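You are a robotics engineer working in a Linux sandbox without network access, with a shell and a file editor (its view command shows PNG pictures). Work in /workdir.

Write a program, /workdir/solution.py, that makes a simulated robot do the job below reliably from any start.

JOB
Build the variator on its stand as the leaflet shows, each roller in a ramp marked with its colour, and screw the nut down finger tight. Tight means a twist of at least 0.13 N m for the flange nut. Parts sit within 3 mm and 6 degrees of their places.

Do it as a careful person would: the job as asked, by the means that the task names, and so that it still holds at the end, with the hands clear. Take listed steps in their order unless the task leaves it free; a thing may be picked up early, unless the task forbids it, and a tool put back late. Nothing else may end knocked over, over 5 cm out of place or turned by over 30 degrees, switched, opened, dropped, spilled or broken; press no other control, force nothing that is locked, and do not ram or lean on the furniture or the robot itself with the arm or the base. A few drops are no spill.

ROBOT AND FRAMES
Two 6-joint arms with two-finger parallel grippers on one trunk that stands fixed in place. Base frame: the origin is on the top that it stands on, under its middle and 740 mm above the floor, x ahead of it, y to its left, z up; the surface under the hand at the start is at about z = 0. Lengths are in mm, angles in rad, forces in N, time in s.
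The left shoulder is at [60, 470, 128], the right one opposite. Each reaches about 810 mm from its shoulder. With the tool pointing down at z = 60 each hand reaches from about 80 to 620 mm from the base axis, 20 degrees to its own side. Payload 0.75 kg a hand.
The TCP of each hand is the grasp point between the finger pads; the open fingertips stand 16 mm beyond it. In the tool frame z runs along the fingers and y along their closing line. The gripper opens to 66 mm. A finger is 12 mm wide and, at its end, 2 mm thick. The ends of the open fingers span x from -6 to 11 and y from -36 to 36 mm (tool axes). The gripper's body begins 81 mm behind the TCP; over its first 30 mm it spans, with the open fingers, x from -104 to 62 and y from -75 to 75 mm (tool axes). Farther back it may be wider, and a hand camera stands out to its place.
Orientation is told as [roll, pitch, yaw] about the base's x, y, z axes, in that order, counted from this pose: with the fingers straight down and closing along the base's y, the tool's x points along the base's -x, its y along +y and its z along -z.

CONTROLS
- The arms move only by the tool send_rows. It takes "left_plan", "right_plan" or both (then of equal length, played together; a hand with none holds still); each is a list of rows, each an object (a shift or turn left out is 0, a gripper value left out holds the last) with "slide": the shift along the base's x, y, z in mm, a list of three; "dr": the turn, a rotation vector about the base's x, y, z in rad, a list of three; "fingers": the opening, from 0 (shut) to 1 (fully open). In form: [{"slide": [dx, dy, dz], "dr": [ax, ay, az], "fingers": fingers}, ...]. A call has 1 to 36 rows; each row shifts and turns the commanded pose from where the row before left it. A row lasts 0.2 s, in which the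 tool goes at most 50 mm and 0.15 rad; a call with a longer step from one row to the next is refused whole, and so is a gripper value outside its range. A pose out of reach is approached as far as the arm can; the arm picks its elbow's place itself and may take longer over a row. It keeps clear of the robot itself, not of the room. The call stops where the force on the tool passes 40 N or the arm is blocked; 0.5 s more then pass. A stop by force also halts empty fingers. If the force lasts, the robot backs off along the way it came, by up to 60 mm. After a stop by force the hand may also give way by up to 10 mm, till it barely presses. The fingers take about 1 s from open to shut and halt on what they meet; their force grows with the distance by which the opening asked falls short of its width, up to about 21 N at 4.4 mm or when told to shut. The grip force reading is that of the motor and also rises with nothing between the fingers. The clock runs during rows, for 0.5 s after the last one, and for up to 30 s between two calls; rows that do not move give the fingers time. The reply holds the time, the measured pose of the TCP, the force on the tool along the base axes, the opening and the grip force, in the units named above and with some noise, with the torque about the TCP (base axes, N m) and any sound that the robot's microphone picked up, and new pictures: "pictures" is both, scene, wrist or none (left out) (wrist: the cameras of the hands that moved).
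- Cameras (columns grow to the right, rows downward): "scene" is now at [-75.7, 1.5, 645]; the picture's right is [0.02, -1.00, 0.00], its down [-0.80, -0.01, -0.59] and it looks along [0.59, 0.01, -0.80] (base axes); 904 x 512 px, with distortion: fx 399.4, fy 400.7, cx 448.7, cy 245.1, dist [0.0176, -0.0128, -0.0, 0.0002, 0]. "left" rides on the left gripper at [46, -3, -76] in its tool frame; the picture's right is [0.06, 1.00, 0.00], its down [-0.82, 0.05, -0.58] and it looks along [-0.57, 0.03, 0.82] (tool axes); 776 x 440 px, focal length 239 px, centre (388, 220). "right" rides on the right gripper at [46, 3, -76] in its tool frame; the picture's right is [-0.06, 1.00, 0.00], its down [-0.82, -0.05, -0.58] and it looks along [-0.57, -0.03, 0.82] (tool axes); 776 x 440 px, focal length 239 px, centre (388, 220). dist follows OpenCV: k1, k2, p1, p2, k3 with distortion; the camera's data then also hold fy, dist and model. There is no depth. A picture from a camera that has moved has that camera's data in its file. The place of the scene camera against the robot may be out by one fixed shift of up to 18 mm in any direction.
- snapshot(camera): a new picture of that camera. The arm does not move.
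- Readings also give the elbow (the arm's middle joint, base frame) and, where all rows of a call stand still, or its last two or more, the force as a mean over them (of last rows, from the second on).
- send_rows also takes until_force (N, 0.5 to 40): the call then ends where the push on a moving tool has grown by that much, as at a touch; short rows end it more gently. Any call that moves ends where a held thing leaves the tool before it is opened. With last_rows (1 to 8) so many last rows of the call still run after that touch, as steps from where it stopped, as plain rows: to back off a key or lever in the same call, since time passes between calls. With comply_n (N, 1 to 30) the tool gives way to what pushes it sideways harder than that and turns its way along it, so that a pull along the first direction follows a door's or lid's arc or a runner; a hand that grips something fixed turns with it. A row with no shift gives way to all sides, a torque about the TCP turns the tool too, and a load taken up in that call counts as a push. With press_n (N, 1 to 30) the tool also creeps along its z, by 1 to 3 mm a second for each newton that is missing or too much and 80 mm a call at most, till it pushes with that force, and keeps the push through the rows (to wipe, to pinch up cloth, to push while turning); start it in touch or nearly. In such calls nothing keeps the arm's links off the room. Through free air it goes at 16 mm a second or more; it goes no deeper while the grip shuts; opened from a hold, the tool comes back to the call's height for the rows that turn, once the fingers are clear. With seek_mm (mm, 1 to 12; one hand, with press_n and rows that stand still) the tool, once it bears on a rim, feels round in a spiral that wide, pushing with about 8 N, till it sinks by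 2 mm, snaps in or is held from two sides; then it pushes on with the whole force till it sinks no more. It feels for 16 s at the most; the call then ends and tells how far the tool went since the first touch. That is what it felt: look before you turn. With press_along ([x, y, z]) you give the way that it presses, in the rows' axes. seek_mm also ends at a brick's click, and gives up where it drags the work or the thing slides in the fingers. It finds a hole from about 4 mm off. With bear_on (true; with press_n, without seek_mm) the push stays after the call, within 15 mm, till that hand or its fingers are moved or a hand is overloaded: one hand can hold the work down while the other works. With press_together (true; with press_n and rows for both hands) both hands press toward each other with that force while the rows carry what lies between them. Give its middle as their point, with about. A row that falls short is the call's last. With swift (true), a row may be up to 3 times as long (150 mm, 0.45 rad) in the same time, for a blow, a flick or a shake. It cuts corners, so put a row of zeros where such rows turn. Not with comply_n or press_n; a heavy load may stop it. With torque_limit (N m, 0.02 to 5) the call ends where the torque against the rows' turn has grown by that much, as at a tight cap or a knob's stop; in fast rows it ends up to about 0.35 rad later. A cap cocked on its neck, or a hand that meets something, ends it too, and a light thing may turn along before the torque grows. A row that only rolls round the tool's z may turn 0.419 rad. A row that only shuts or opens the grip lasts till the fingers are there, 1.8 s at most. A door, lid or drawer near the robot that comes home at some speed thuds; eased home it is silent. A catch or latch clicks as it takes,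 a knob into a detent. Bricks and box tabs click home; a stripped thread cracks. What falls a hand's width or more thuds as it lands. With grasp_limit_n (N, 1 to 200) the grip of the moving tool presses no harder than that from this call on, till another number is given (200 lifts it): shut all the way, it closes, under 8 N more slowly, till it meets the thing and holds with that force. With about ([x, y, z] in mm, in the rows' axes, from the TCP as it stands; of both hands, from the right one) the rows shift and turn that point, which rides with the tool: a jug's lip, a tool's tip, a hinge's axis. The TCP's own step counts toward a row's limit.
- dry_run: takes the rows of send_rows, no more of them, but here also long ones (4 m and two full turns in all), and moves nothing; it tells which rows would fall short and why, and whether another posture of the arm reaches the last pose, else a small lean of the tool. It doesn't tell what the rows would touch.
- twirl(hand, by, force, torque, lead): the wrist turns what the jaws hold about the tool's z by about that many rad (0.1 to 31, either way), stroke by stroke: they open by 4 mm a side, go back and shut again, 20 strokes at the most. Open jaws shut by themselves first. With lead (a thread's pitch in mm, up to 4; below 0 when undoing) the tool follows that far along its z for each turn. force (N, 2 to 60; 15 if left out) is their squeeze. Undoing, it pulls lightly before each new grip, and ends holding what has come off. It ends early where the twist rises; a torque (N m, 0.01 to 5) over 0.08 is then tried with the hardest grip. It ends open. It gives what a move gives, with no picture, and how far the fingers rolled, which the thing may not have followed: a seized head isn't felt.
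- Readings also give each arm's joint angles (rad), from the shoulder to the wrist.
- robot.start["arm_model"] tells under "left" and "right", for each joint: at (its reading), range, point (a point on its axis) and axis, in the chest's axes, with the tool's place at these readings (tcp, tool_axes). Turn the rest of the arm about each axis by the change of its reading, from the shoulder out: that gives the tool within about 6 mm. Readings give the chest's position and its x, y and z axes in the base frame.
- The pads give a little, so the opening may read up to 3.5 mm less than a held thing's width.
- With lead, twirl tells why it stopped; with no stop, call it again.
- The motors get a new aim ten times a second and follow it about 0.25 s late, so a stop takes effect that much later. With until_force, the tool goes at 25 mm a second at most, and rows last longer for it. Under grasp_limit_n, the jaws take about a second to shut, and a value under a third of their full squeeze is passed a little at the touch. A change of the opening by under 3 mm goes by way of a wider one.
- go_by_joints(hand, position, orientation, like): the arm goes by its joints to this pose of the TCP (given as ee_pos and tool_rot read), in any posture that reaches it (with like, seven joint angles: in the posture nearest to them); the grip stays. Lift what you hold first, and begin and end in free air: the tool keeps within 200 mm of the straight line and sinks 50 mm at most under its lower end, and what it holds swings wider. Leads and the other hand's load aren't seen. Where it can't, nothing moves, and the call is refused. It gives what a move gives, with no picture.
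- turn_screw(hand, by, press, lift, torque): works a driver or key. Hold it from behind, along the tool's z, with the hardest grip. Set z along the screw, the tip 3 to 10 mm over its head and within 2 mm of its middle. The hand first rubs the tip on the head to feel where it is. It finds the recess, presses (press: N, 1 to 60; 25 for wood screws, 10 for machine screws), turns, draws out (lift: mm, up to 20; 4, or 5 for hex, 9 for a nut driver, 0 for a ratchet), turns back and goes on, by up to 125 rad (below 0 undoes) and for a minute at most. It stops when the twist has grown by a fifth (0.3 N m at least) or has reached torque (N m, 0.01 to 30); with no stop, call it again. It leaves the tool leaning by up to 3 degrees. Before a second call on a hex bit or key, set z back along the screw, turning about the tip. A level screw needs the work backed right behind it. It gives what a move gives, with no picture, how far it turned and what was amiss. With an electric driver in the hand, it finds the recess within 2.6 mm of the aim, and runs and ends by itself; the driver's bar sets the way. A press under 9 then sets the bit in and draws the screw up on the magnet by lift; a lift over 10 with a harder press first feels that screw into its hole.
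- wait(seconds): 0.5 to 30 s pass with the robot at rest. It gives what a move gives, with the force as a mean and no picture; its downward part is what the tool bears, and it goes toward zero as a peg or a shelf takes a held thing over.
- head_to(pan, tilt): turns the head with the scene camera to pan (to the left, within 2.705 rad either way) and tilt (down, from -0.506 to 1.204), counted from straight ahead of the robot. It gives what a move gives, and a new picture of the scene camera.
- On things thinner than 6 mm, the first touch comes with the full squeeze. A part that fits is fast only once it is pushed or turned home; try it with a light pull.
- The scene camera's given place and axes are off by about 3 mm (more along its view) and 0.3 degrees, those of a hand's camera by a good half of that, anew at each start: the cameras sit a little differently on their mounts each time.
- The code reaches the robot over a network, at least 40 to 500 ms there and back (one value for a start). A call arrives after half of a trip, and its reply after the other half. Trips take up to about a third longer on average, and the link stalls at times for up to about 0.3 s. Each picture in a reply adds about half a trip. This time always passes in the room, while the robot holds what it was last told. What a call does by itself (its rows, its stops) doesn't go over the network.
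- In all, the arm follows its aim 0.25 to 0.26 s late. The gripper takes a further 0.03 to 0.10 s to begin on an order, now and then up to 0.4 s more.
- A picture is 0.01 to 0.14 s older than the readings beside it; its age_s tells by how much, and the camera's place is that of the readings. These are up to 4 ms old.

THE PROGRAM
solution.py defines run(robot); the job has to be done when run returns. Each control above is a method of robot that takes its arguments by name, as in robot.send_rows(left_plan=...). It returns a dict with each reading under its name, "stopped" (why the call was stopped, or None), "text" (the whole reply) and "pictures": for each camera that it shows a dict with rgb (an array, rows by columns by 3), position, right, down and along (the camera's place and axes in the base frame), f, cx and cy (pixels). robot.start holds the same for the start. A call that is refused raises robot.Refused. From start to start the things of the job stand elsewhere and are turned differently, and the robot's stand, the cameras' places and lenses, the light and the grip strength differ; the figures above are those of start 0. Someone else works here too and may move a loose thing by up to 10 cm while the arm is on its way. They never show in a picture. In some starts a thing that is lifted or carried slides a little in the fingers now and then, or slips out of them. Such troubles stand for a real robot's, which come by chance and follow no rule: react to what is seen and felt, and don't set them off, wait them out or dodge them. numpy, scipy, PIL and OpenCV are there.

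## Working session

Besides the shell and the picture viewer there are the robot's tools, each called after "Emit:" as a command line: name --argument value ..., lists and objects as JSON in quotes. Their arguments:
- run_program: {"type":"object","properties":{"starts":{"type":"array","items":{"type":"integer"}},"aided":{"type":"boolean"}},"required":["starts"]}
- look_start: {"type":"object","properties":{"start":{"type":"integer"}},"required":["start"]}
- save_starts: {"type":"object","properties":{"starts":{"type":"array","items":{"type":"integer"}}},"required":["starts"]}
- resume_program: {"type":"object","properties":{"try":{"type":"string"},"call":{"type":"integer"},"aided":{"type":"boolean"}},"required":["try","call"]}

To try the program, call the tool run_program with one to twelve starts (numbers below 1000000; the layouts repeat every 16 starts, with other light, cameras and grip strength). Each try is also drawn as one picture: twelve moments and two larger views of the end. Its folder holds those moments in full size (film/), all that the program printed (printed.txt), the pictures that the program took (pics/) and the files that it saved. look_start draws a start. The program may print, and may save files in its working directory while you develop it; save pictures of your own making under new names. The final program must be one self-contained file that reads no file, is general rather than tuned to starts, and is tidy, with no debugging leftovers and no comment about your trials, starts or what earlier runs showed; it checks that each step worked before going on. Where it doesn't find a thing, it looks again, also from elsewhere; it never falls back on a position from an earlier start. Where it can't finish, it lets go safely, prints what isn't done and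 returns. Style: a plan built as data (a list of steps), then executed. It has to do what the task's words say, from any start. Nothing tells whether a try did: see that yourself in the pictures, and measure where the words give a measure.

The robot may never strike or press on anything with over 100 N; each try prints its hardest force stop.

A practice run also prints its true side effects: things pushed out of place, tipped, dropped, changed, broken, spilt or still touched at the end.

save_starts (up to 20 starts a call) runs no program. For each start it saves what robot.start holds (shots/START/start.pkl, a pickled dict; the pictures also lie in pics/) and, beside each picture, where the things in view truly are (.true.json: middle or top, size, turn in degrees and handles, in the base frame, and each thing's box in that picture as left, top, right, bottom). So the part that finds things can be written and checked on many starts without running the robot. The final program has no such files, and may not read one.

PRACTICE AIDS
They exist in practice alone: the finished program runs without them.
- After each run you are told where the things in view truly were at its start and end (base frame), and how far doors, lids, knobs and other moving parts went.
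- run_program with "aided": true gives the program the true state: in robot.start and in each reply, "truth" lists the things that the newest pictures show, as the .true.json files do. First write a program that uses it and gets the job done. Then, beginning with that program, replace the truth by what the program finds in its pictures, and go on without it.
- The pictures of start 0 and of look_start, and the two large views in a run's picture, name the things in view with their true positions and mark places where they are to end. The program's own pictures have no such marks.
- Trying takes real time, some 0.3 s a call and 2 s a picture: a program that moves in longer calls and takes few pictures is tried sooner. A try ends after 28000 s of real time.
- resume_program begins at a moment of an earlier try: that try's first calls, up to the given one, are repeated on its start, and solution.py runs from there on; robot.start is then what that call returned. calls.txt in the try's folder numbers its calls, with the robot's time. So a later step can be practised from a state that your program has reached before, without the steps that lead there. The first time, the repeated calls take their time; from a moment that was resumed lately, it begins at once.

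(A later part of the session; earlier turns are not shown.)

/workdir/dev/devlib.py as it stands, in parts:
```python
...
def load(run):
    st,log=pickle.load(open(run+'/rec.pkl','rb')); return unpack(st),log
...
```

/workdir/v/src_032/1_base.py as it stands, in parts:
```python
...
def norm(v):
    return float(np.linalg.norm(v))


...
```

Emit:
run_program --starts '[1013,2014,3015,4016,5017,6018,7019,8020,9021,10022,11023,12024]'

```text
start 1013: the program ran to its end; ended at 711 s after 405 calls; force stops 0; side effects: none; picture: runs/033_start1013/film.png
truly, at the start (base frame, mm): steel sleeve middle [412.0, 72.0, 29.0], turned 121.0 degrees; variator pulley middle [267.0, 127.0, 24.0], turned 103.0 degrees; red roller middle [301.0, -195.0, 19.0], turned 0.0 degrees; green roller middle [246.0, -195.0, 19.0], turned 0.0 degrees; red roller middle [246.0, -257.0, 19.0], turned 0.0 degrees; green roller middle [301.0, -257.0, 19.0], turned 0.0 degrees; red roller middle [301.0, -319.0, 19.0], turned 0.0 degrees; green roller middle [246.0, -319.0, 19.0], turned 0.0 degrees; ramp plate middle [419.0, -247.0, 21.0], turned 151.0 degrees; flange nut middle [167.0, -123.0, 6.0], turned 12.0 degrees; brown shorts middle [366.0, 566.0, 38.0], its own corners (two of the hem, then the upper outer ends) [[376.0, 612.0, 5.0], [246.0, 603.0, 5.0], [248.0, 498.0, 10.0], [396.0, 473.0, 6.0]], the middle of its top edge [290.0, 546.0, 5.0], 18% lying open; small yellow tub middle [345.0, 560.0, 43.0], turned -90.0 degrees; variator stand middle [295.0, -60.0, 49.0], turned -90.0 degrees; variator parts board middle [340.0, -60.0, 7.0], turned -90.0 degrees
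truly, at the end (base frame, mm): steel sleeve middle [296.0, -59.0, 45.0], turned 65.0 degrees; variator pulley middle [296.0, -59.0, 49.0], turned 30.0 degrees; red roller middle [320.0, -45.0, 50.0], turned 30.0 degrees; green roller middle [296.0, -31.0, 50.0], turned 90.0 degrees; ramp plate middle [295.0, -60.0, 65.0], turned 150.0 degrees; flange nut middle [296.0, -59.0, 82.0], turned -61.0 degrees; brown shorts middle [366.0, 566.0, 38.0], its own corners (two of the hem, then the upper outer ends) [[376.0, 612.0, 5.0], [246.0, 603.0, 5.0], [248.0, 498.0, 10.0], [396.0, 473.0, 6.0]], the middle of its top edge [290.0, 546.0, 5.0], 18% lying open; small yellow tub middle [345.0, 560.0, 43.0], turned -90.0 degrees; red t-shirt middle [343.0, -784.0, 53.0], its own corners (two of the hem, then the upper outer ends) [[334.0, -719.0, 6.0], [308.0, -731.0, 5.0], [345.0, -698.0, 5.0], [237.0, -763.0, 58.0]], the middle of its top edge [306.0, -817.0, 107.0], 11% lying open; large white tub middle [235.0, -790.0, 43.0], turned -90.0 degrees; green t-shirt middle [105.0, -783.0, 53.0], its own corners (two of the hem, then the upper outer ends) [[171.0, -774.0, 6.0], [159.0, -748.0, 5.0], [192.0, -785.0, 5.0], [127.0, -677.0, 58.0]], the middle of its top edge [73.0, -746.0, 107.0], 11% lying open; variator stand middle [296.0, -59.0, 49.0], turned -90.0 degrees
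The variator is built; the nut took 0.28 N m.

start 2014: the program ran to its end; ended at 673 s after 347 calls; force stops 0; side effects: none; picture: runs/033_start2014/film.png
truly, at the start (base frame, mm): steel sleeve middle [437.0, 166.0, 29.0], turned 142.0 degrees; variator pulley middle [426.0, -151.0, 24.0], turned 179.0 degrees; red roller middle [301.0, -195.0, 19.0], turned 0.0 degrees; green roller middle [246.0, -195.0, 19.0], turned 0.0 degrees; red roller middle [246.0, -257.0, 19.0], turned 0.0 degrees; green roller middle [301.0, -257.0, 19.0], turned 0.0 degrees; red roller middle [301.0, -319.0, 19.0], turned 0.0 degrees; green roller middle [246.0, -319.0, 19.0], turned 0.0 degrees; ramp plate middle [158.0, -37.0, 11.0], turned 154.0 degrees; flange nut middle [433.0, 19.0, 16.0], turned -43.0 degrees; variator stand middle [295.0, -60.0, 49.0], turned -90.0 degrees; variator parts board middle [340.0, -60.0, 7.0], turned -90.0 degrees; variator leaflet middle [616.0, -61.0, 133.0], turned -91.0 degrees
truly, at the end (base frame, mm): variator pulley middle [294.0, -62.0, 49.0], turned 153.0 degrees; ramp plate middle [294.0, -61.0, 65.0], turned 153.0 degrees; flange nut middle [294.0, -61.0, 82.0], turned -108.0 degrees; brown shorts middle [366.0, 566.0, 38.0], its own corners (two of the hem, then the upper outer ends) [[376.0, 612.0, 5.0], [246.0, 603.0, 5.0], [248.0, 498.0, 10.0], [396.0, 473.0, 6.0]], the middle of its top edge [290.0, 546.0, 5.0], 18% lying open; small yellow tub middle [345.0, 560.0, 43.0], turned -90.0 degrees; red t-shirt middle [343.0, -784.0, 53.0], its own corners (two of the hem, then the upper outer ends) [[334.0, -719.0, 6.0], [308.0, -731.0, 5.0], [345.0, -698.0, 5.0], [237.0, -763.0, 58.0]],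 the middle of its top edge [306.0, -817.0, 107.0], 11% lying open; large white tub middle [235.0, -790.0, 43.0], turned -90.0 degrees; green t-shirt middle [105.0, -783.0, 53.0], its own corners (two of the hem, then the upper outer ends) [[171.0, -774.0, 6.0], [159.0, -748.0, 5.0], [192.0, -785.0, 5.0], [127.0, -677.0, 58.0]], the middle of its top edge [73.0, -746.0, 107.0], 11% lying open
The variator is built; the nut took 0.31 N m.

start 3015: the program ran to its end; ended at 741 s after 342 calls; force stops 0; side effects: none; picture: runs/033_start3015/film.png
truly, at the start (base frame, mm): steel sleeve middle [171.0, -163.0, 12.0], turned -90.0 degrees; variator pulley middle [353.0, 185.0, 24.0], turned -107.0 degrees; red roller middle [301.0, -195.0, 19.0], turned 0.0 degrees; green roller middle [246.0, -195.0, 19.0], turned 0.0 degrees; red roller middle [246.0, -257.0, 19.0], turned 0.0 degrees; green roller middle [301.0, -257.0, 19.0], turned 0.0 degrees; red roller middle [301.0, -319.0, 19.0], turned 0.0 degrees; green roller middle [246.0, -319.0, 19.0], turned 0.0 degrees; ramp plate middle [425.0, -350.0, 21.0], turned 171.0 degrees; flange nut middle [418.0, -119.0, 16.0], turned 63.0 degrees; variator stand middle [295.0, -60.0, 49.0], turned -90.0 degrees; variator parts board middle [340.0, -60.0, 7.0], turned -90.0 degrees; variator leaflet middle [607.0, -27.0, 133.0], turned -90.0 degrees; red t-shirt middle [344.0, -784.0, 53.0], its own corners (two of the hem, then the upper outer ends) [[334.0, -719.0, 6.0], [308.0, -731.0, 5.0], [345.0, -698.0, 5.0], [237.0, -763.0, 58.0]], the middle of its top edge [307.0, -817.0, 107.0], 11% lying open
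truly, at the end (base frame, mm): variator pulley middle [293.0, -63.0, 49.0], turned 148.0 degrees; green roller middle [268.0, -76.0, 50.0], turned 28.0 degrees; red roller middle [318.0, -50.0, 50.0], turned 28.0 degrees; red roller middle [292.0, -91.0, 50.0], turned 88.0 degrees; green roller middle [294.0, -35.0, 50.0], turned 88.0 degrees; ramp plate middle [294.0, -62.0, 65.0], turned -92.0 degrees; flange nut middle [293.0, -63.0, 82.0], turned 71.0 degrees; brown shorts middle [365.0, 567.0, 38.0], its own corners (two of the hem, then the upper outer ends) [[376.0, 612.0, 5.0], [246.0, 603.0, 5.0], [247.0, 498.0, 10.0], [395.0, 473.0, 6.0]], the middle of its top edge [290.0, 546.0, 5.0], 18% lying open; small yellow tub middle [345.0, 560.0, 43.0], turned -90.0 degrees; red t-shirt middle [344.0, -784.0, 53.0], its own corners (two of the hem, then the upper outer ends) [[334.0, -719.0, 6.0], [308.0, -731.0, 5.0], [345.0, -698.0, 5.0], [237.0, -763.0, 58.0]], the middle of its top edge [307.0, -817.0, 107.0], 11% lying open; large white tub middle [235.0, -790.0, 43.0], turned -90.0 degrees; variator stand middle [293.0, -63.0, 49.0], turned -90.0 degrees
The variator is built; the nut took 0.29 N m.

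start 4016: the program ran to its end; ended at 643 s after 358 calls; force stops 0; side effects: none; picture: runs/033_start4016/film.png
truly, at the start (base frame, mm): steel sleeve middle [178.0, 3.0, 12.0], turned 92.0 degrees; variator pulley middle [315.0, 184.0, 24.0], turned 58.0 degrees; red roller middle [301.0, -195.0, 19.0], turned 0.0 degrees; green roller middle [246.0, -195.0, 19.0], turned 0.0 degrees; red roller middle [246.0, -257.0, 19.0], turned 0.0 degrees; green roller middle [301.0, -257.0, 19.0], turned 0.0 degrees; red roller middle [301.0, -319.0, 19.0], turned 0.0 degrees; green roller middle [246.0, -319.0, 19.0], turned 0.0 degrees; ramp plate middle [437.0, -162.0, 21.0], turned -18.0 degrees; flange nut middle [197.0, -181.0, 6.0], turned -90.0 degrees; variator stand middle [295.0, -60.0, 49.0], turned -90.0 degrees; variator parts board middle [340.0, -60.0, 7.0], turned -90.0 degrees; variator leaflet middle [621.0, -77.0, 133.0], turned -92.0 degrees
truly, at the end (base frame, mm): variator pulley middle [294.0, -61.0, 49.0], turned 32.0 degrees; red roller middle [295.0, -89.0, 50.0], turned 92.0 degrees; green roller middle [270.0, -76.0, 50.0], turned 32.0 degrees; red roller middle [317.0, -46.0, 50.0], turned 32.0 degrees; green roller middle [319.0, -74.0, 50.0], turned -28.0 degrees; red roller middle [269.0, -48.0, 50.0], turned -28.0 degrees; green roller middle [292.0, -33.0, 50.0], turned 92.0 degrees; ramp plate middle [294.0, -60.0, 65.0], turned 31.0 degrees; flange nut middle [294.0, -61.0, 82.0], turned -46.0 degrees; brown shorts middle [365.0, 567.0, 38.0], its own corners (two of the hem, then the upper outer ends) [[376.0, 612.0, 5.0], [246.0, 603.0, 5.0], [247.0, 498.0, 10.0], [395.0, 473.0, 6.0]], the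 middle of its top edge [290.0, 546.0, 5.0], 18% lying open; small yellow tub middle [345.0, 560.0, 43.0], turned -90.0 degrees; red t-shirt middle [344.0, -784.0, 53.0], its own corners (two of the hem, then the upper outer ends) [[334.0, -719.0, 6.0], [308.0, -731.0, 5.0], [345.0, -698.0, 5.0], [237.0, -763.0, 58.0]], the middle of its top edge [307.0, -817.0, 107.0], 11% lying open; large white tub middle [235.0, -790.0, 43.0], turned -90.0 degrees; green t-shirt middle [106.0, -783.0, 53.0], its own corners (two of the hem, then the upper outer ends) [[171.0, -774.0, 6.0], [160.0, -748.0, 5.0], [192.0, -785.0, 5.0], [127.0, -676.0, 58.0]], the middle of its top edge [73.0, -746.0, 107.0], 11% lying open; variator stand middle [294.0, -61.0, 49.0], turned -90.0 degrees
The variator is built; the nut took 0.28 N m.

start 5017: the program ran to its end; ended at 692 s after 344 calls; force stops 0; side effects: none; picture: runs/033_start5017/film.png
truly, at the start (base frame, mm): steel sleeve middle [449.0, 135.0, 29.0], turned 45.0 degrees; variator pulley middle [343.0, 247.0, 24.0], turned 31.0 degrees; red roller middle [301.0, -195.0, 19.0], turned 0.0 degrees; green roller middle [246.0, -195.0, 19.0], turned 0.0 degrees; red roller middle [246.0, -257.0, 19.0], turned 0.0 degrees; green roller middle [301.0, -257.0, 19.0], turned 0.0 degrees; red roller middle [301.0, -319.0, 19.0], turned 0.0 degrees; green roller middle [246.0, -319.0, 19.0], turned 0.0 degrees; ramp plate middle [156.0, -170.0, 11.0], turned -160.0 degrees; flange nut middle [404.0, -77.0, 16.0], turned 155.0 degrees; variator stand middle [295.0, -60.0, 49.0], turned -90.0 degrees; variator parts board middle [340.0, -60.0, 7.0], turned -90.0 degrees; variator leaflet middle [603.0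, -7.0, 133.0], turned -91.0 degrees; red t-shirt middle [344.0, -784.0, 53.0], its own corners (two of the hem, then the upper outer ends) [[334.0, -719.0, 6.0], [308.0, -731.0, 5.0], [345.0, -698.0, 5.0], [237.0, -763.0, 58.0]], the middle of its top edge [307.0, -817.0, 107.0], 11% lying open
truly, at the end (base frame, mm): steel sleeve middle [294.0, -62.0, 45.0], turned 25.0 degrees; variator pulley middle [294.0, -62.0, 49.0], turned -90.0 degrees; red roller middle [269.0, -48.0, 50.0], turned 150.0 degrees; red roller middle [294.0, -90.0, 50.0], turned 90.0 degrees; green roller middle [293.0, -34.0, 50.0], turned 90.0 degrees; ramp plate middle [294.0, -62.0, 65.0], turned 149.0 degrees; flange nut middle [294.0, -62.0, 82.0], turned 132.0 degrees; brown shorts middle [365.0, 567.0, 38.0], its own corners (two of the hem, then the upper outer ends) [[376.0, 612.0, 5.0], [246.0, 603.0, 5.0], [247.0, 498.0, 10.0], [395.0, 473.0, 6.0]], the middle of its top edge [290.0, 546.0, 5.0], 18% lying open; small yellow tub middle [345.0, 560.0, 43.0], turned -90.0 degrees; red t-shirt middle [344.0, -784.0, 53.0], its own corners (two of the hem, then the upper outer ends) [[334.0, -719.0, 6.0], [308.0, -731.0, 5.0], [345.0, -698.0, 5.0], [237.0, -763.0, 58.0]], the middle of its top edge [307.0, -817.0, 107.0], 11% lying open; large white tub middle [235.0, -790.0, 43.0], turned -90.0 degrees; variator stand middle [294.0, -62.0, 49.0], turned -90.0 degrees; variator parts board middle [340.0, -61.0, 7.0], turned -90.0 degrees
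set the ramp plate on, its slides over the ribs: the ramp plate slipped out of the right hand
The variator is built; the nut took 0.29 N m.

start 6018: the program ran to its end; ended at 642 s after 359 calls; force stops 0; side effects: none; picture: runs/033_start6018/film.png
truly, at the start (base frame, mm): steel sleeve middle [382.0, -94.0, 29.0], turned 41.0 degrees; variator pulley middle [401.0, 145.0, 24.0], turned -172.0 degrees; red roller middle [301.0, -195.0, 19.0], turned 0.0 degrees; green roller middle [246.0, -195.0, 19.0], turned 0.0 degrees; red roller middle [246.0, -257.0, 19.0], turned 0.0 degrees; green roller middle [301.0, -257.0, 19.0], turned 0.0 degrees; red roller middle [301.0, -319.0, 19.0], turned 0.0 degrees; green roller middle [246.0, -319.0, 19.0], turned 0.0 degrees; ramp plate middle [403.0, -306.0, 21.0], turned -54.0 degrees; flange nut middle [138.0, -128.0, 6.0], turned 4.0 degrees; variator stand middle [295.0, -60.0, 49.0], turned -90.0 degrees; variator parts board middle [340.0, -60.0, 7.0], turned -90.0 degrees; variator leaflet middle [613.0, -85.0, 133.0], turned -91.0 degrees
truly, at the end (base frame, mm): variator pulley middle [295.0, -61.0, 49.0], turned 151.0 degrees; green roller middle [319.0, -74.0, 50.0], turned -29.0 degrees; red roller middle [296.0, -89.0, 50.0], turned 91.0 degrees; red roller middle [270.0, -47.0, 50.0], turned 151.0 degrees; green roller middle [294.0, -33.0, 50.0], turned 91.0 degrees; ramp plate middle [295.0, -60.0, 65.0], turned -90.0 degrees; flange nut middle [294.0, -61.0, 82.0], turned -45.0 degrees; brown shorts middle [365.0, 567.0, 38.0], its own corners (two of the hem, then the upper outer ends) [[376.0, 612.0, 5.0], [246.0, 603.0, 5.0], [247.0, 498.0, 10.0], [395.0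, 473.0, 6.0]], the middle of its top edge [290.0, 546.0, 5.0], 18% lying open; small yellow tub middle [345.0, 560.0, 43.0], turned -90.0 degrees; red t-shirt middle [344.0, -784.0, 53.0], its own corners (two of the hem, then the upper outer ends) [[334.0, -719.0, 6.0], [308.0, -731.0, 5.0], [345.0, -698.0, 5.0], [237.0, -763.0, 58.0]], the middle of its top edge [307.0, -817.0, 107.0], 11% lying open; large white tub middle [235.0, -790.0, 43.0], turned -90.0 degrees; variator stand middle [294.0, -61.0, 49.0], turned -90.0 degrees; variator parts board middle [340.0, -60.0, 7.0], turned -90.0 degrees
The variator is built; the nut took 0.26 N m.

start 7019: the program ran to its end; ended at 631 s after 332 calls; force stops 0; side effects: none; picture: runs/033_start7019/film.png
truly, at the start (base frame, mm): steel sleeve middle [357.0, 229.0, 29.0], turned 64.0 degrees; variator pulley middle [153.0, -27.0, 14.0], turned -101.0 degrees; red roller middle [301.0, -195.0, 19.0], turned 0.0 degrees; green roller middle [246.0, -195.0, 19.0], turned 0.0 degrees; red roller middle [246.0, -257.0, 19.0], turned 0.0 degrees; green roller middle [301.0, -257.0, 19.0], turned 0.0 degrees; red roller middle [301.0, -319.0, 19.0], turned 0.0 degrees; green roller middle [246.0, -319.0, 19.0], turned 0.0 degrees; ramp plate middle [416.0, -151.0, 21.0], turned -178.0 degrees; flange nut middle [405.0, -4.0, 16.0], turned -127.0 degrees; variator stand middle [295.0, -60.0, 49.0], turned -90.0 degrees; variator parts board middle [340.0, -60.0, 7.0], turned -90.0 degrees; variator leaflet middle [587.0, -60.0, 133.0], turned -89.0 degrees
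truly, at the end (base frame, mm): steel sleeve middle [294.0, -62.0, 45.0], turned -10.0 degrees; variator pulley middle [294.0, -61.0, 49.0], turned -90.0 degrees; red roller middle [318.0, -47.0, 50.0], turned 30.0 degrees; red roller middle [294.0, -89.0, 50.0], turned 90.0 degrees; green roller middle [294.0, -33.0, 50.0], turned 90.0 degrees; ramp plate middle [294.0, -61.0, 65.0], turned 150.0 degrees; flange nut middle [294.0, -61.0, 82.0], turned -107.0 degrees; brown shorts middle [365.0, 567.0, 38.0], its own corners (two of the hem, then the upper outer ends) [[376.0, 612.0, 5.0], [246.0, 603.0, 5.0], [247.0, 498.0, 10.0], [395.0, 473.0, 6.0]], the middle of its top edge [290.0, 546.0, 5.0], 18% lying open; small yellow tub middle [345.0, 560.0, 43.0], turned -90.0 degrees; red t-shirt middle [344.0, -784.0, 53.0], its own corners (two of the hem, then the upper outer ends) [[334.0, -719.0, 6.0], [308.0, -731.0, 5.0], [345.0, -698.0, 5.0], [237.0, -763.0, 58.0]], the middle of its top edge [307.0, -817.0, 107.0], 11% lying open; large white tub middle [235.0, -790.0, 43.0], turned -90.0 degrees; green t-shirt middle [106.0, -783.0, 53.0], its own corners (two of the hem, then the upper outer ends) [[171.0, -774.0, 6.0], [160.0, -748.0, 5.0], [192.0, -785.0, 5.0], [127.0, -676.0, 58.0]], the middle of its top edge [73.0, -746.0, 107.0], 11% lying open; variator stand middle [294.0, -61.0, 49.0], turned -90.0 degrees
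slide the pulley onto the sleeve: the pulley is no longer where it was seen
The variator is built; the nut took 0.28 N m.

start 8020: the program ran to its end; ended at 726 s after 352 calls; force stops 0; side effects: none; picture: runs/033_start8020/film.png
truly, at the start (base frame, mm): steel sleeve middle [430.0, -119.0, 29.0], turned -103.0 degrees; variator pulley middle [166.0, -74.0, 15.0], turned -97.0 degrees; red roller middle [301.0, -195.0, 19.0], turned 0.0 degrees; green roller middle [246.0, -195.0, 19.0], turned 0.0 degrees; red roller middle [246.0, -257.0, 19.0], turned 0.0 degrees; green roller middle [301.0, -257.0, 19.0], turned 0.0 degrees; red roller middle [301.0, -319.0, 19.0], turned 0.0 degrees; green roller middle [246.0, -319.0, 19.0], turned 0.0 degrees; ramp plate middle [408.0, -344.0, 21.0], turned 124.0 degrees; flange nut middle [258.0, 107.0, 16.0], turned -50.0 degrees; brown shorts middle [365.0, 567.0, 38.0], its own corners (two of the hem, then the upper outer ends) [[376.0, 612.0, 5.0], [246.0, 603.0, 5.0], [247.0, 498.0, 10.0], [395.0, 473.0, 6.0]], the middle of its top edge [290.0, 546.0, 5.0], 18% lying open; small yellow tub middle [345.0, 560.0, 43.0], turned -90.0 degrees; variator stand middle [295.0, -60.0, 49.0], turned -90.0 degrees; variator parts board middle [340.0, -60.0, 7.0], turned -90.0 degrees
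truly, at the end (base frame, mm): variator pulley middle [295.0, -61.0, 49.0], turned -90.0 degrees; ramp plate middle [295.0, -61.0, 65.0], turned 149.0 degrees; flange nut middle [295.0, -61.0, 82.0], turned -108.0 degrees; brown shorts middle [365.0, 567.0, 38.0], its own corners (two of the hem, then the upper outer ends) [[376.0, 612.0, 5.0], [246.0, 603.0, 5.0], [247.0, 498.0, 10.0], [395.0, 473.0, 6.0]], the middle of its top edge [290.0, 546.0, 5.0], 18% lying open; small yellow tub middle [345.0, 560.0, 43.0], turned -90.0 degrees; red t-shirt middle [344.0, -784.0, 53.0], its own corners (two of the hem, then the upper outer ends) [[334.0, -719.0, 6.0], [308.0, -731.0, 5.0], [345.0, -698.0, 5.0], [237.0, -763.0, 58.0]], the middle of its top edge [307.0, -817.0, 107.0], 11% lying open; large white tub middle [235.0, -790.0, 43.0], turned -90.0 degrees; green t-shirt middle [106.0, -783.0, 53.0], its own corners (two of the hem, then the upper outer ends) [[171.0, -774.0, 6.0], [160.0, -748.0, 5.0], [192.0, -785.0, 5.0], [127.0, -676.0, 58.0]], the middle of its top edge [73.0, -746.0, 107.0], 11% lying open; variator stand middle [295.0, -61.0, 49.0], turned -90.0 degrees; variator leaflet middle [609.0, -136.0, 133.0], turned -90.0 degrees; variator parts board middle [340.0, -60.0, 7.0], turned -90.0 degrees
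The variator is built; the nut took 0.29 N m.

start 9021: the program ran to its end; ended at 608 s after 346 calls; force stops 0; side effects: none; picture: runs/033_start9021/film.png
truly, at the start (base frame, mm): steel sleeve middle [404.0, 240.0, 29.0], turned 15.0 degrees; variator pulley middle [166.0, 54.0, 15.0], turned 173.0 degrees; red roller middle [301.0, -195.0, 19.0], turned 0.0 degrees; green roller middle [246.0, -195.0, 19.0], turned 0.0 degrees; red roller middle [246.0, -257.0, 19.0], turned 0.0 degrees; green roller middle [301.0, -257.0, 19.0], turned 0.0 degrees; red roller middle [301.0, -319.0, 19.0], turned 0.0 degrees; green roller middle [246.0, -319.0, 19.0], turned 0.0 degrees; ramp plate middle [262.0, -416.0, 18.0], turned 60.0 degrees; flange nut middle [442.0, -174.0, 16.0], turned -125.0 degrees; brown shorts middle [366.0, 566.0, 38.0], its own corners (two of the hem, then the upper outer ends) [[376.0, 612.0, 5.0], [246.0, 603.0, 5.0], [248.0, 498.0, 10.0], [396.0, 473.0, 6.0]], the middle of its top edge [290.0, 546.0, 5.0], 18% lying open; small yellow tub middle [345.0, 560.0, 43.0], turned -90.0 degrees; variator stand middle [295.0, -60.0, 49.0], turned -90.0 degrees; variator parts board middle [340.0, -60.0, 7.0], turned -90.0 degrees
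truly, at the end (base frame, mm): steel sleeve middle [292.0, -63.0, 45.0], turned -57.0 degrees; variator pulley middle [292.0, -63.0, 49.0], turned 150.0 degrees; green roller middle [293.0, -35.0, 50.0], turned 90.0 degrees; ramp plate middle [292.0, -63.0, 65.0], turned 149.0 degrees; flange nut middle [293.0, -63.0, 82.0], turned -109.0 degrees; brown shorts middle [366.0, 566.0, 38.0], its own corners (two of the hem, then the upper outer ends) [[376.0, 612.0, 5.0], [246.0, 603.0, 5.0], [248.0, 498.0, 10.0], [396.0, 473.0, 6.0]], the middle of its top edge [290.0, 546.0, 5.0], 18% lying open; small yellow tub middle [345.0, 560.0, 43.0], turned -90.0 degrees; red t-shirt middle [343.0, -784.0, 53.0], its own corners (two of the hem, then the upper outer ends) [[334.0, -719.0, 6.0], [308.0, -731.0, 5.0], [345.0, -698.0, 5.0], [237.0, -763.0, 58.0]], the middle of its top edge [306.0, -817.0, 107.0], 11% lying open; large white tub middle [235.0, -790.0, 43.0], turned -90.0 degrees; green t-shirt middle [105.0, -783.0, 53.0], its own corners (two of the hem, then the upper outer ends) [[171.0, -774.0, 6.0], [159.0, -748.0, 5.0], [192.0, -785.0, 5.0], [127.0, -677.0, 58.0]], the middle of its top edge [73.0, -746.0, 107.0], 11% lying open; variator stand middle [293.0, -63.0, 49.0], turned -90.0 degrees
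The variator is built; the nut took 0.34 N m.

start 10022: the program ran to its end; ended at 653 s after 329 calls; force stops 0; side effects: none; picture: runs/033_start10022/film.png
truly, at the start (base frame, mm): steel sleeve middle [439.0, 91.0, 29.0], turned 67.0 degrees; variator pulley middle [239.0, 160.0, 24.0], turned 160.0 degrees; red roller middle [301.0, -195.0, 19.0], turned 0.0 degrees; green roller middle [246.0, -195.0, 19.0], turned 0.0 degrees; red roller middle [246.0, -257.0, 19.0], turned 0.0 degrees; green roller middle [301.0, -257.0, 19.0], turned 0.0 degrees; red roller middle [301.0, -319.0, 19.0], turned 0.0 degrees; green roller middle [246.0, -319.0, 19.0], turned 0.0 degrees; ramp plate middle [402.0, -270.0, 21.0], turned -90.0 degrees; flange nut middle [439.0, -183.0, 16.0], turned -18.0 degrees; brown shorts middle [365.0, 567.0, 38.0], its own corners (two of the hem, then the upper outer ends) [[376.0, 612.0, 5.0], [246.0, 603.0, 5.0], [247.0, 498.0, 10.0], [395.0, 473.0, 6.0]], the middle of its top edge [290.0, 546.0, 5.0], 18% lying open; small yellow tub middle [345.0, 560.0, 43.0], turned -90.0 degrees; variator stand middle [295.0, -60.0, 49.0], turned -90.0 degrees; variator parts board middle [340.0, -60.0, 7.0], turned -90.0 degrees
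truly, at the end (base frame, mm): variator pulley middle [294.0, -62.0, 49.0], turned 151.0 degrees; green roller middle [318.0, -75.0, 50.0], turned -29.0 degrees; red roller middle [269.0, -48.0, 50.0], turned 151.0 degrees; red roller middle [295.0, -90.0, 50.0], turned 91.0 degrees; green roller middle [293.0, -34.0, 50.0], turned 91.0 degrees; ramp plate middle [294.0, -61.0, 65.0], turned -90.0 degrees; flange nut middle [294.0, -61.0, 82.0], turned 13.0 degrees; brown shorts middle [365.0, 567.0, 38.0], its own corners (two of the hem, then the upper outer ends) [[376.0, 612.0, 5.0], [246.0, 603.0, 5.0], [247.0, 498.0, 10.0], [395.0, 473.0, 6.0]], the middle of its top edge [290.0, 546.0, 5.0], 18% lying open; small yellow tub middle [345.0, 560.0, 43.0], turned -90.0 degrees; red t-shirt middle [344.0, -784.0, 53.0], its own corners (two of the hem, then the upper outer ends) [[334.0, -719.0, 6.0], [308.0, -731.0, 5.0], [345.0, -698.0, 5.0], [237.0, -763.0, 58.0]], the middle of its top edge [307.0, -817.0, 107.0], 11% lying open; large white tub middle [235.0, -790.0, 43.0], turned -90.0 degrees; green t-shirt middle [106.0, -783.0, 53.0], its own corners (two of the hem, then the upper outer ends) [[171.0, -774.0, 6.0], [160.0, -748.0, 5.0], [192.0, -785.0, 5.0], [127.0, -676.0, 58.0]], the middle of its top edge [73.0, -746.0, 107.0], 11% lying open; variator stand middle [294.0, -61.0, 49.0], turned -90.0 degrees; variator parts board middle [340.0, -60.0, 7.0], turned -90.0 degrees
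The variator is built; the nut took 0.29 N m.

start 11023: the program ran to its end; ended at 565 s after 317 calls; force stops 0; side effects: none; picture: runs/033_start11023/film.png
truly, at the start (base frame, mm): steel sleeve middle [172.0, -182.0, 19.0], turned 27.0 degrees; variator pulley middle [290.0, 123.0, 24.0], turned 160.0 degrees; red roller middle [301.0, -245.0, 19.0], turned 0.0 degrees; green roller middle [246.0, -245.0, 19.0], turned 0.0 degrees; red roller middle [246.0, -307.0, 19.0], turned 0.0 degrees; green roller middle [301.0, -307.0, 19.0], turned 0.0 degrees; red roller middle [301.0, -369.0, 19.0], turned 0.0 degrees; green roller middle [246.0, -369.0, 19.0], turned 0.0 degrees; ramp plate middle [415.0, -40.0, 21.0], turned 92.0 degrees; flange nut middle [233.0, -16.0, 16.0], turned -71.0 degrees; brown shorts middle [365.0, 517.0, 38.0], its own corners (two of the hem, then the upper outer ends) [[376.0, 562.0, 5.0], [246.0, 553.0, 5.0], [247.0, 448.0, 10.0], [395.0, 423.0, 6.0]], the middle of its top edge [290.0, 496.0, 5.0], 18% lying open; small yellow tub middle [345.0, 510.0, 43.0], turned -90.0 degrees; red t-shirt middle [344.0, -834.0, 53.0], its own corners (two of the hem, then the upper outer ends) [[334.0, -769.0, 6.0], [308.0, -781.0, 5.0], [345.0, -748.0, 5.0], [237.0, -813.0, 58.0]], the middle of its top edge [307.0, -867.0, 107.0], 11% lying open
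truly, at the end (base frame, mm): steel sleeve middle [295.0, -111.0, 45.0], turned 25.0 degrees; variator pulley middle [295.0, -111.0, 49.0], turned 150.0 degrees; red roller middle [271.0, -97.0, 50.0], turned 150.0 degrees; green roller middle [271.0, -125.0, 50.0], turned 30.0 degrees; ramp plate middle [295.0, -111.0, 65.0], turned 150.0 degrees; flange nut middle [294.0, -111.0, 82.0], turned -119.0 degrees; brown shorts middle [365.0, 517.0, 38.0], its own corners (two of the hem, then the upper outer ends) [[376.0, 562.0, 5.0], [246.0, 553.0, 5.0], [247.0, 448.0, 10.0], [395.0, 423.0, 6.0]], the middle of its top edge [290.0, 496.0, 5.0], 18% lying open; small yellow tub middle [345.0, 510.0, 43.0], turned -90.0 degrees; variator stand middle [294.0, -111.0, 49.0], turned -90.0 degrees; variator parts board middle [340.0, -110.0, 7.0], turned -90.0 degrees; red t-shirt middle [344.0, -834.0, 53.0], its own corners (two of the hem, then the upper outer ends) [[334.0, -769.0, 6.0], [308.0, -781.0, 5.0], [345.0, -748.0, 5.0], [237.0, -813.0, 58.0]], the middle of its top edge [307.0, -867.0, 107.0], 11% lying open; large white tub middle [235.0, -840.0, 43.0], turned -90.0 degrees
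The variator is built; the nut took 0.32 N m.

start 12024: the program ran to its end; ended at 726 s after 363 calls; force stops 0; side effects: none; picture: runs/033_start12024/film.png
truly, at the start (base frame, mm): steel sleeve middle [231.0, 81.0, 29.0], turned 16.0 degrees; variator pulley middle [419.0, 201.0, 24.0], turned -171.0 degrees; red roller middle [301.0, -195.0, 19.0], turned 0.0 degrees; green roller middle [246.0, -195.0, 19.0], turned 0.0 degrees; red roller middle [246.0, -257.0, 19.0], turned 0.0 degrees; green roller middle [301.0, -257.0, 19.0], turned 0.0 degrees; red roller middle [301.0, -319.0, 19.0], turned 0.0 degrees; green roller middle [246.0, -319.0, 19.0], turned 0.0 degrees; ramp plate middle [436.0, -316.0, 21.0], turned -158.0 degrees; flange nut middle [166.0, -196.0, 6.0], turned -143.0 degrees; variator stand middle [295.0, -60.0, 49.0], turned -90.0 degrees; variator parts board middle [340.0, -60.0, 7.0], turned -90.0 degrees; variator leaflet middle [615.0, -44.0, 133.0], turned -91.0 degrees; red t-shirt middle [343.0, -784.0, 53.0], its own corners (two of the hem, then the upper outer ends) [[334.0, -719.0, 6.0], [308.0, -731.0, 5.0], [345.0, -698.0, 5.0], [237.0, -763.0, 58.0]], the middle of its top edge [306.0, -817.0, 107.0], 11% lying open; large white tub middle [235.0, -790.0, 43.0], turned -90.0 degrees
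truly, at the end (base frame, mm): variator pulley middle [295.0, -62.0, 49.0], turned 152.0 degrees; green roller middle [271.0, -76.0, 50.0], turned -148.0 degrees; red roller middle [271.0, -48.0, 50.0], turned -28.0 degrees; red roller middle [319.0, -46.0, 50.0], turned 32.0 degrees; green roller middle [294.0, -34.0, 50.0], turned 92.0 degrees; ramp plate middle [295.0, -61.0, 65.0], turned -89.0 degrees; flange nut middle [295.0, -61.0, 82.0], turned -166.0 degrees; brown shorts middle [366.0, 566.0, 38.0], its own corners (two of the hem, then the upper outer ends) [[376.0, 612.0, 5.0], [246.0, 603.0, 5.0], [248.0, 498.0, 10.0], [396.0, 473.0, 6.0]], the middle of its top edge [290.0, 546.0, 5.0], 18% lying open; small yellow tub middle [345.0, 560.0, 43.0], turned -90.0 degrees; red t-shirt middle [343.0, -784.0, 53.0], its own corners (two of the hem, then the upper outer ends) [[334.0, -719.0, 6.0], [308.0, -731.0, 5.0], [345.0, -698.0, 5.0], [237.0, -763.0, 58.0]], the middle of its top edge [306.0, -817.0, 107.0], 11% lying open; large white tub middle [235.0, -790.0, 43.0], turned -90.0 degrees; green t-shirt middle [105.0, -783.0, 53.0], its own corners (two of the hem, then the upper outer ends) [[171.0, -774.0, 6.0], [159.0, -748.0, 5.0], [192.0, -785.0, 5.0], [127.0, -677.0, 58.0]], the middle of its top edge [73.0, -746.0, 107.0], 11% lying open
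set the ramp plate on, its slides over the ribs: the ramp plate is no longer where it was seen
The variator is built; the nut took 0.29 N m.
```

View /workdir/runs/033_start5017/film.png

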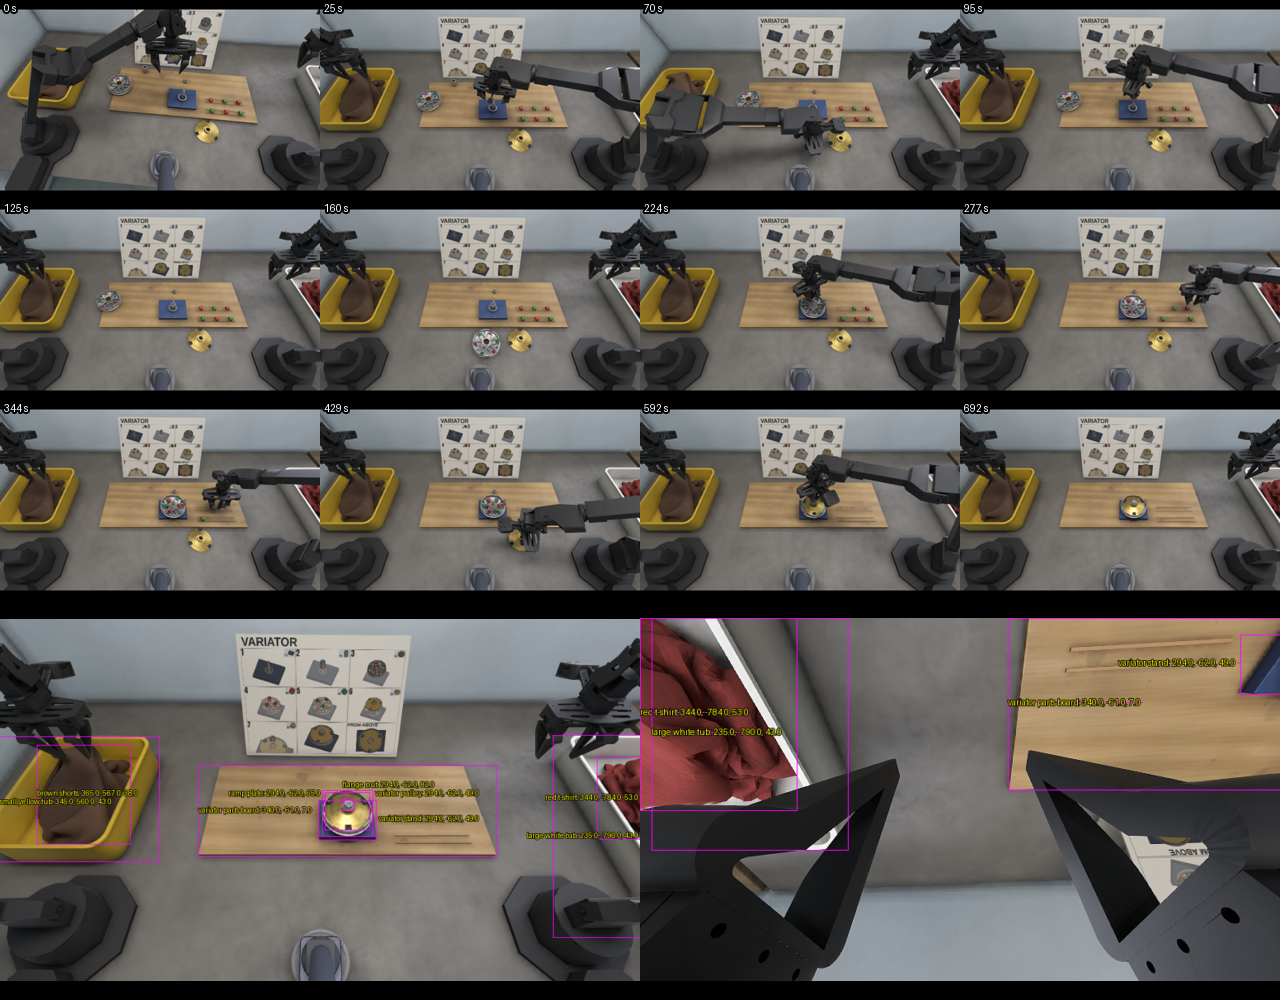

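```bash
cd /workdir; ls runs/033_start2014 runs/033_start2014/film; ls runs/033_start2014/pics | wc -l; sed -n 1,5p runs/033_start2014/calls.txt | cut -c1-200
```

```text
runs/033_start2014:
calls.txt
film
film.png
pics
printed.txt
solution.py

runs/033_start2014/film:
00_0s.png
01_25s.png
02_62s.png
03_88s.png
04_112s.png
05_164s.png
06_205s.png
07_283s.png
08_357s.png
09_445s.png
10_612s.png
11_673s.png
186
1 2.2 s send_rows
2 6.2 s send_rows
3 7.4 s head_to
4 15.4 s send_rows
5 19.5 s send_rows
```

```bash
cd /workdir && cat > dev/proof.py <<'E'
import sys,glob,json,cv2,numpy as np,re
tiles=[]
for d in sorted(glob.glob('runs/'+sys.argv[1]+'*'),key=lambda s:int(s.split('start')[1])):
    n=int(d.split('start')[1]); c=np.array([294,-111 if n%16==15 else -61,50.])
    best=None; last=None
    for f in sorted(glob.glob(d+'/pics/*_right.png')):
        j=json.load(open(f[:-4]+'.json')); P=np.array(j['position']); R=np.array([j['right'],j['down'],j['along']])
        l=R@(c-P)
        if l[2]<60 or np.linalg.norm(l)>260: continue
        u=l[:2]/l[2]*j['f']+[j['cx'],j['cy']]; r=int(j['f']*72/l[2])
        if not(100<u[0]<676 and 40<u[1]<330): continue
        im=cv2.imread(f); p=cv2.copyMakeBorder(im,300,300,300,300,0); x,y=(u+300).astype(int)
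        t=cv2.resize(p[y-r:y+r,x-r:x+r],(300,300),interpolation=cv2.INTER_CUBIC)
        h=cv2.cvtColor(t,cv2.COLOR_BGR2HSV).astype(int); m=np.hypot(*np.mgrid[-150:150,-150:150])<100
        g=((h[...,0]>45)&(h[...,0]<85)&(h[...,1]>80)&(h[...,2]>35)&m).sum()
        if g>1500 and ((h[...,0]>18)&(h[...,0]<32)&(h[...,1]>110)&m).sum()<2500: best=t
        if np.linalg.norm(l)<215: last=t
    for t in (best,last):
        t=np.zeros((300,300,3),np.uint8) if t is None else t.copy(); cv2.putText(t,str(n),(4,20),0,.7,(0,255,255),2); tiles.append(t)
while len(tiles)%6: tiles.append(np.zeros((300,300,3),np.uint8))
cv2.imwrite('v/a.png',np.vstack([np.hstack(tiles[i:i+6]) for i in range(0,len(tiles),6)]))
E
python dev/proof.py 033
```

```text
(no output)
```

View /workdir/v/a.png

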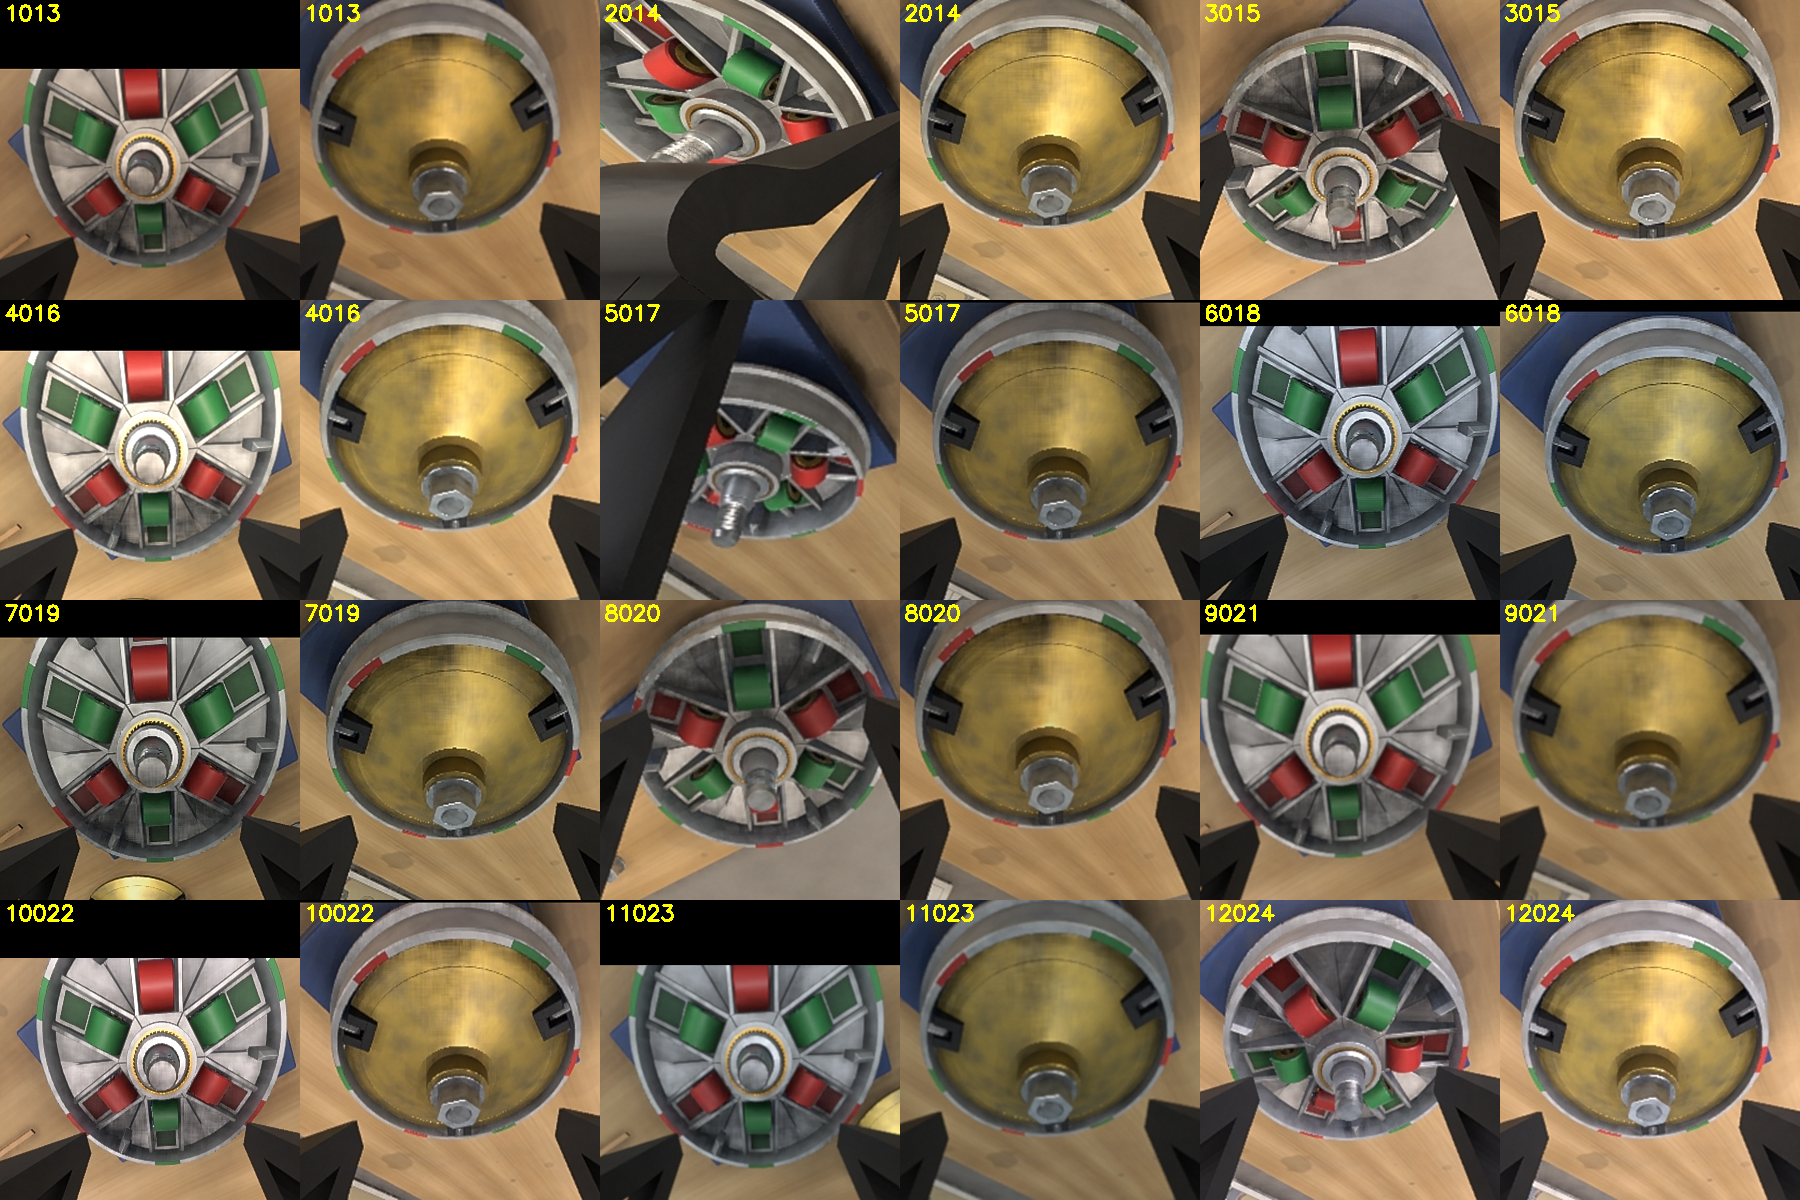

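```bash
cd /workdir; grep -E "roll ->|grip_nut" runs/032_start156/out.txt | tail -16 | cut -c1-100
```

```text
 578 317    grip_nut -> 1.86 w 15.6 []
 585 319    roll ->  q -0.39 lag 0.015 twist 0.05 z 98.7
 592 320    roll ->  q 1.61 lag 0.015 twist 0.02 z 98.2
 596 321    roll ->  q 2.75 lag 0.001 twist 0.02 z 97.8
 601 324      roll ->  q -2.56 lag -0.037 twist 0.04 z 97.9
 605 327    grip_nut -> 1.89 w 16.3 []
 612 329    roll ->  q -0.60 lag 0.005 twist 0.03 z 98.3
 620 330    roll ->  q 1.36 lag 0.040 twist 0.29 z 97.4
 621 331    roll ->  q 1.40 lag 0.035 twist 0.29 z 97.4
 622 332    roll ->  q 1.42 lag 0.038 twist 0.30 z 97.4
 623 333    roll ->  q 1.45 lag 0.037 twist 0.24 z 97.3
 625 334    roll ->  q 1.48 lag 0.041 twist 0.23 z 97.3
 626 335    roll ->  q 1.52 lag 0.035 twist 0.23 z 97.3
 627 336    roll ->  q 1.54 lag 0.037 twist 0.22 z 97.3
 628 337    roll ->  q 1.58 lag 0.034 twist 0.24 z 97.4
 629 338    roll ->  q 1.60 lag 0.036 twist 0.23 z 97.4
```

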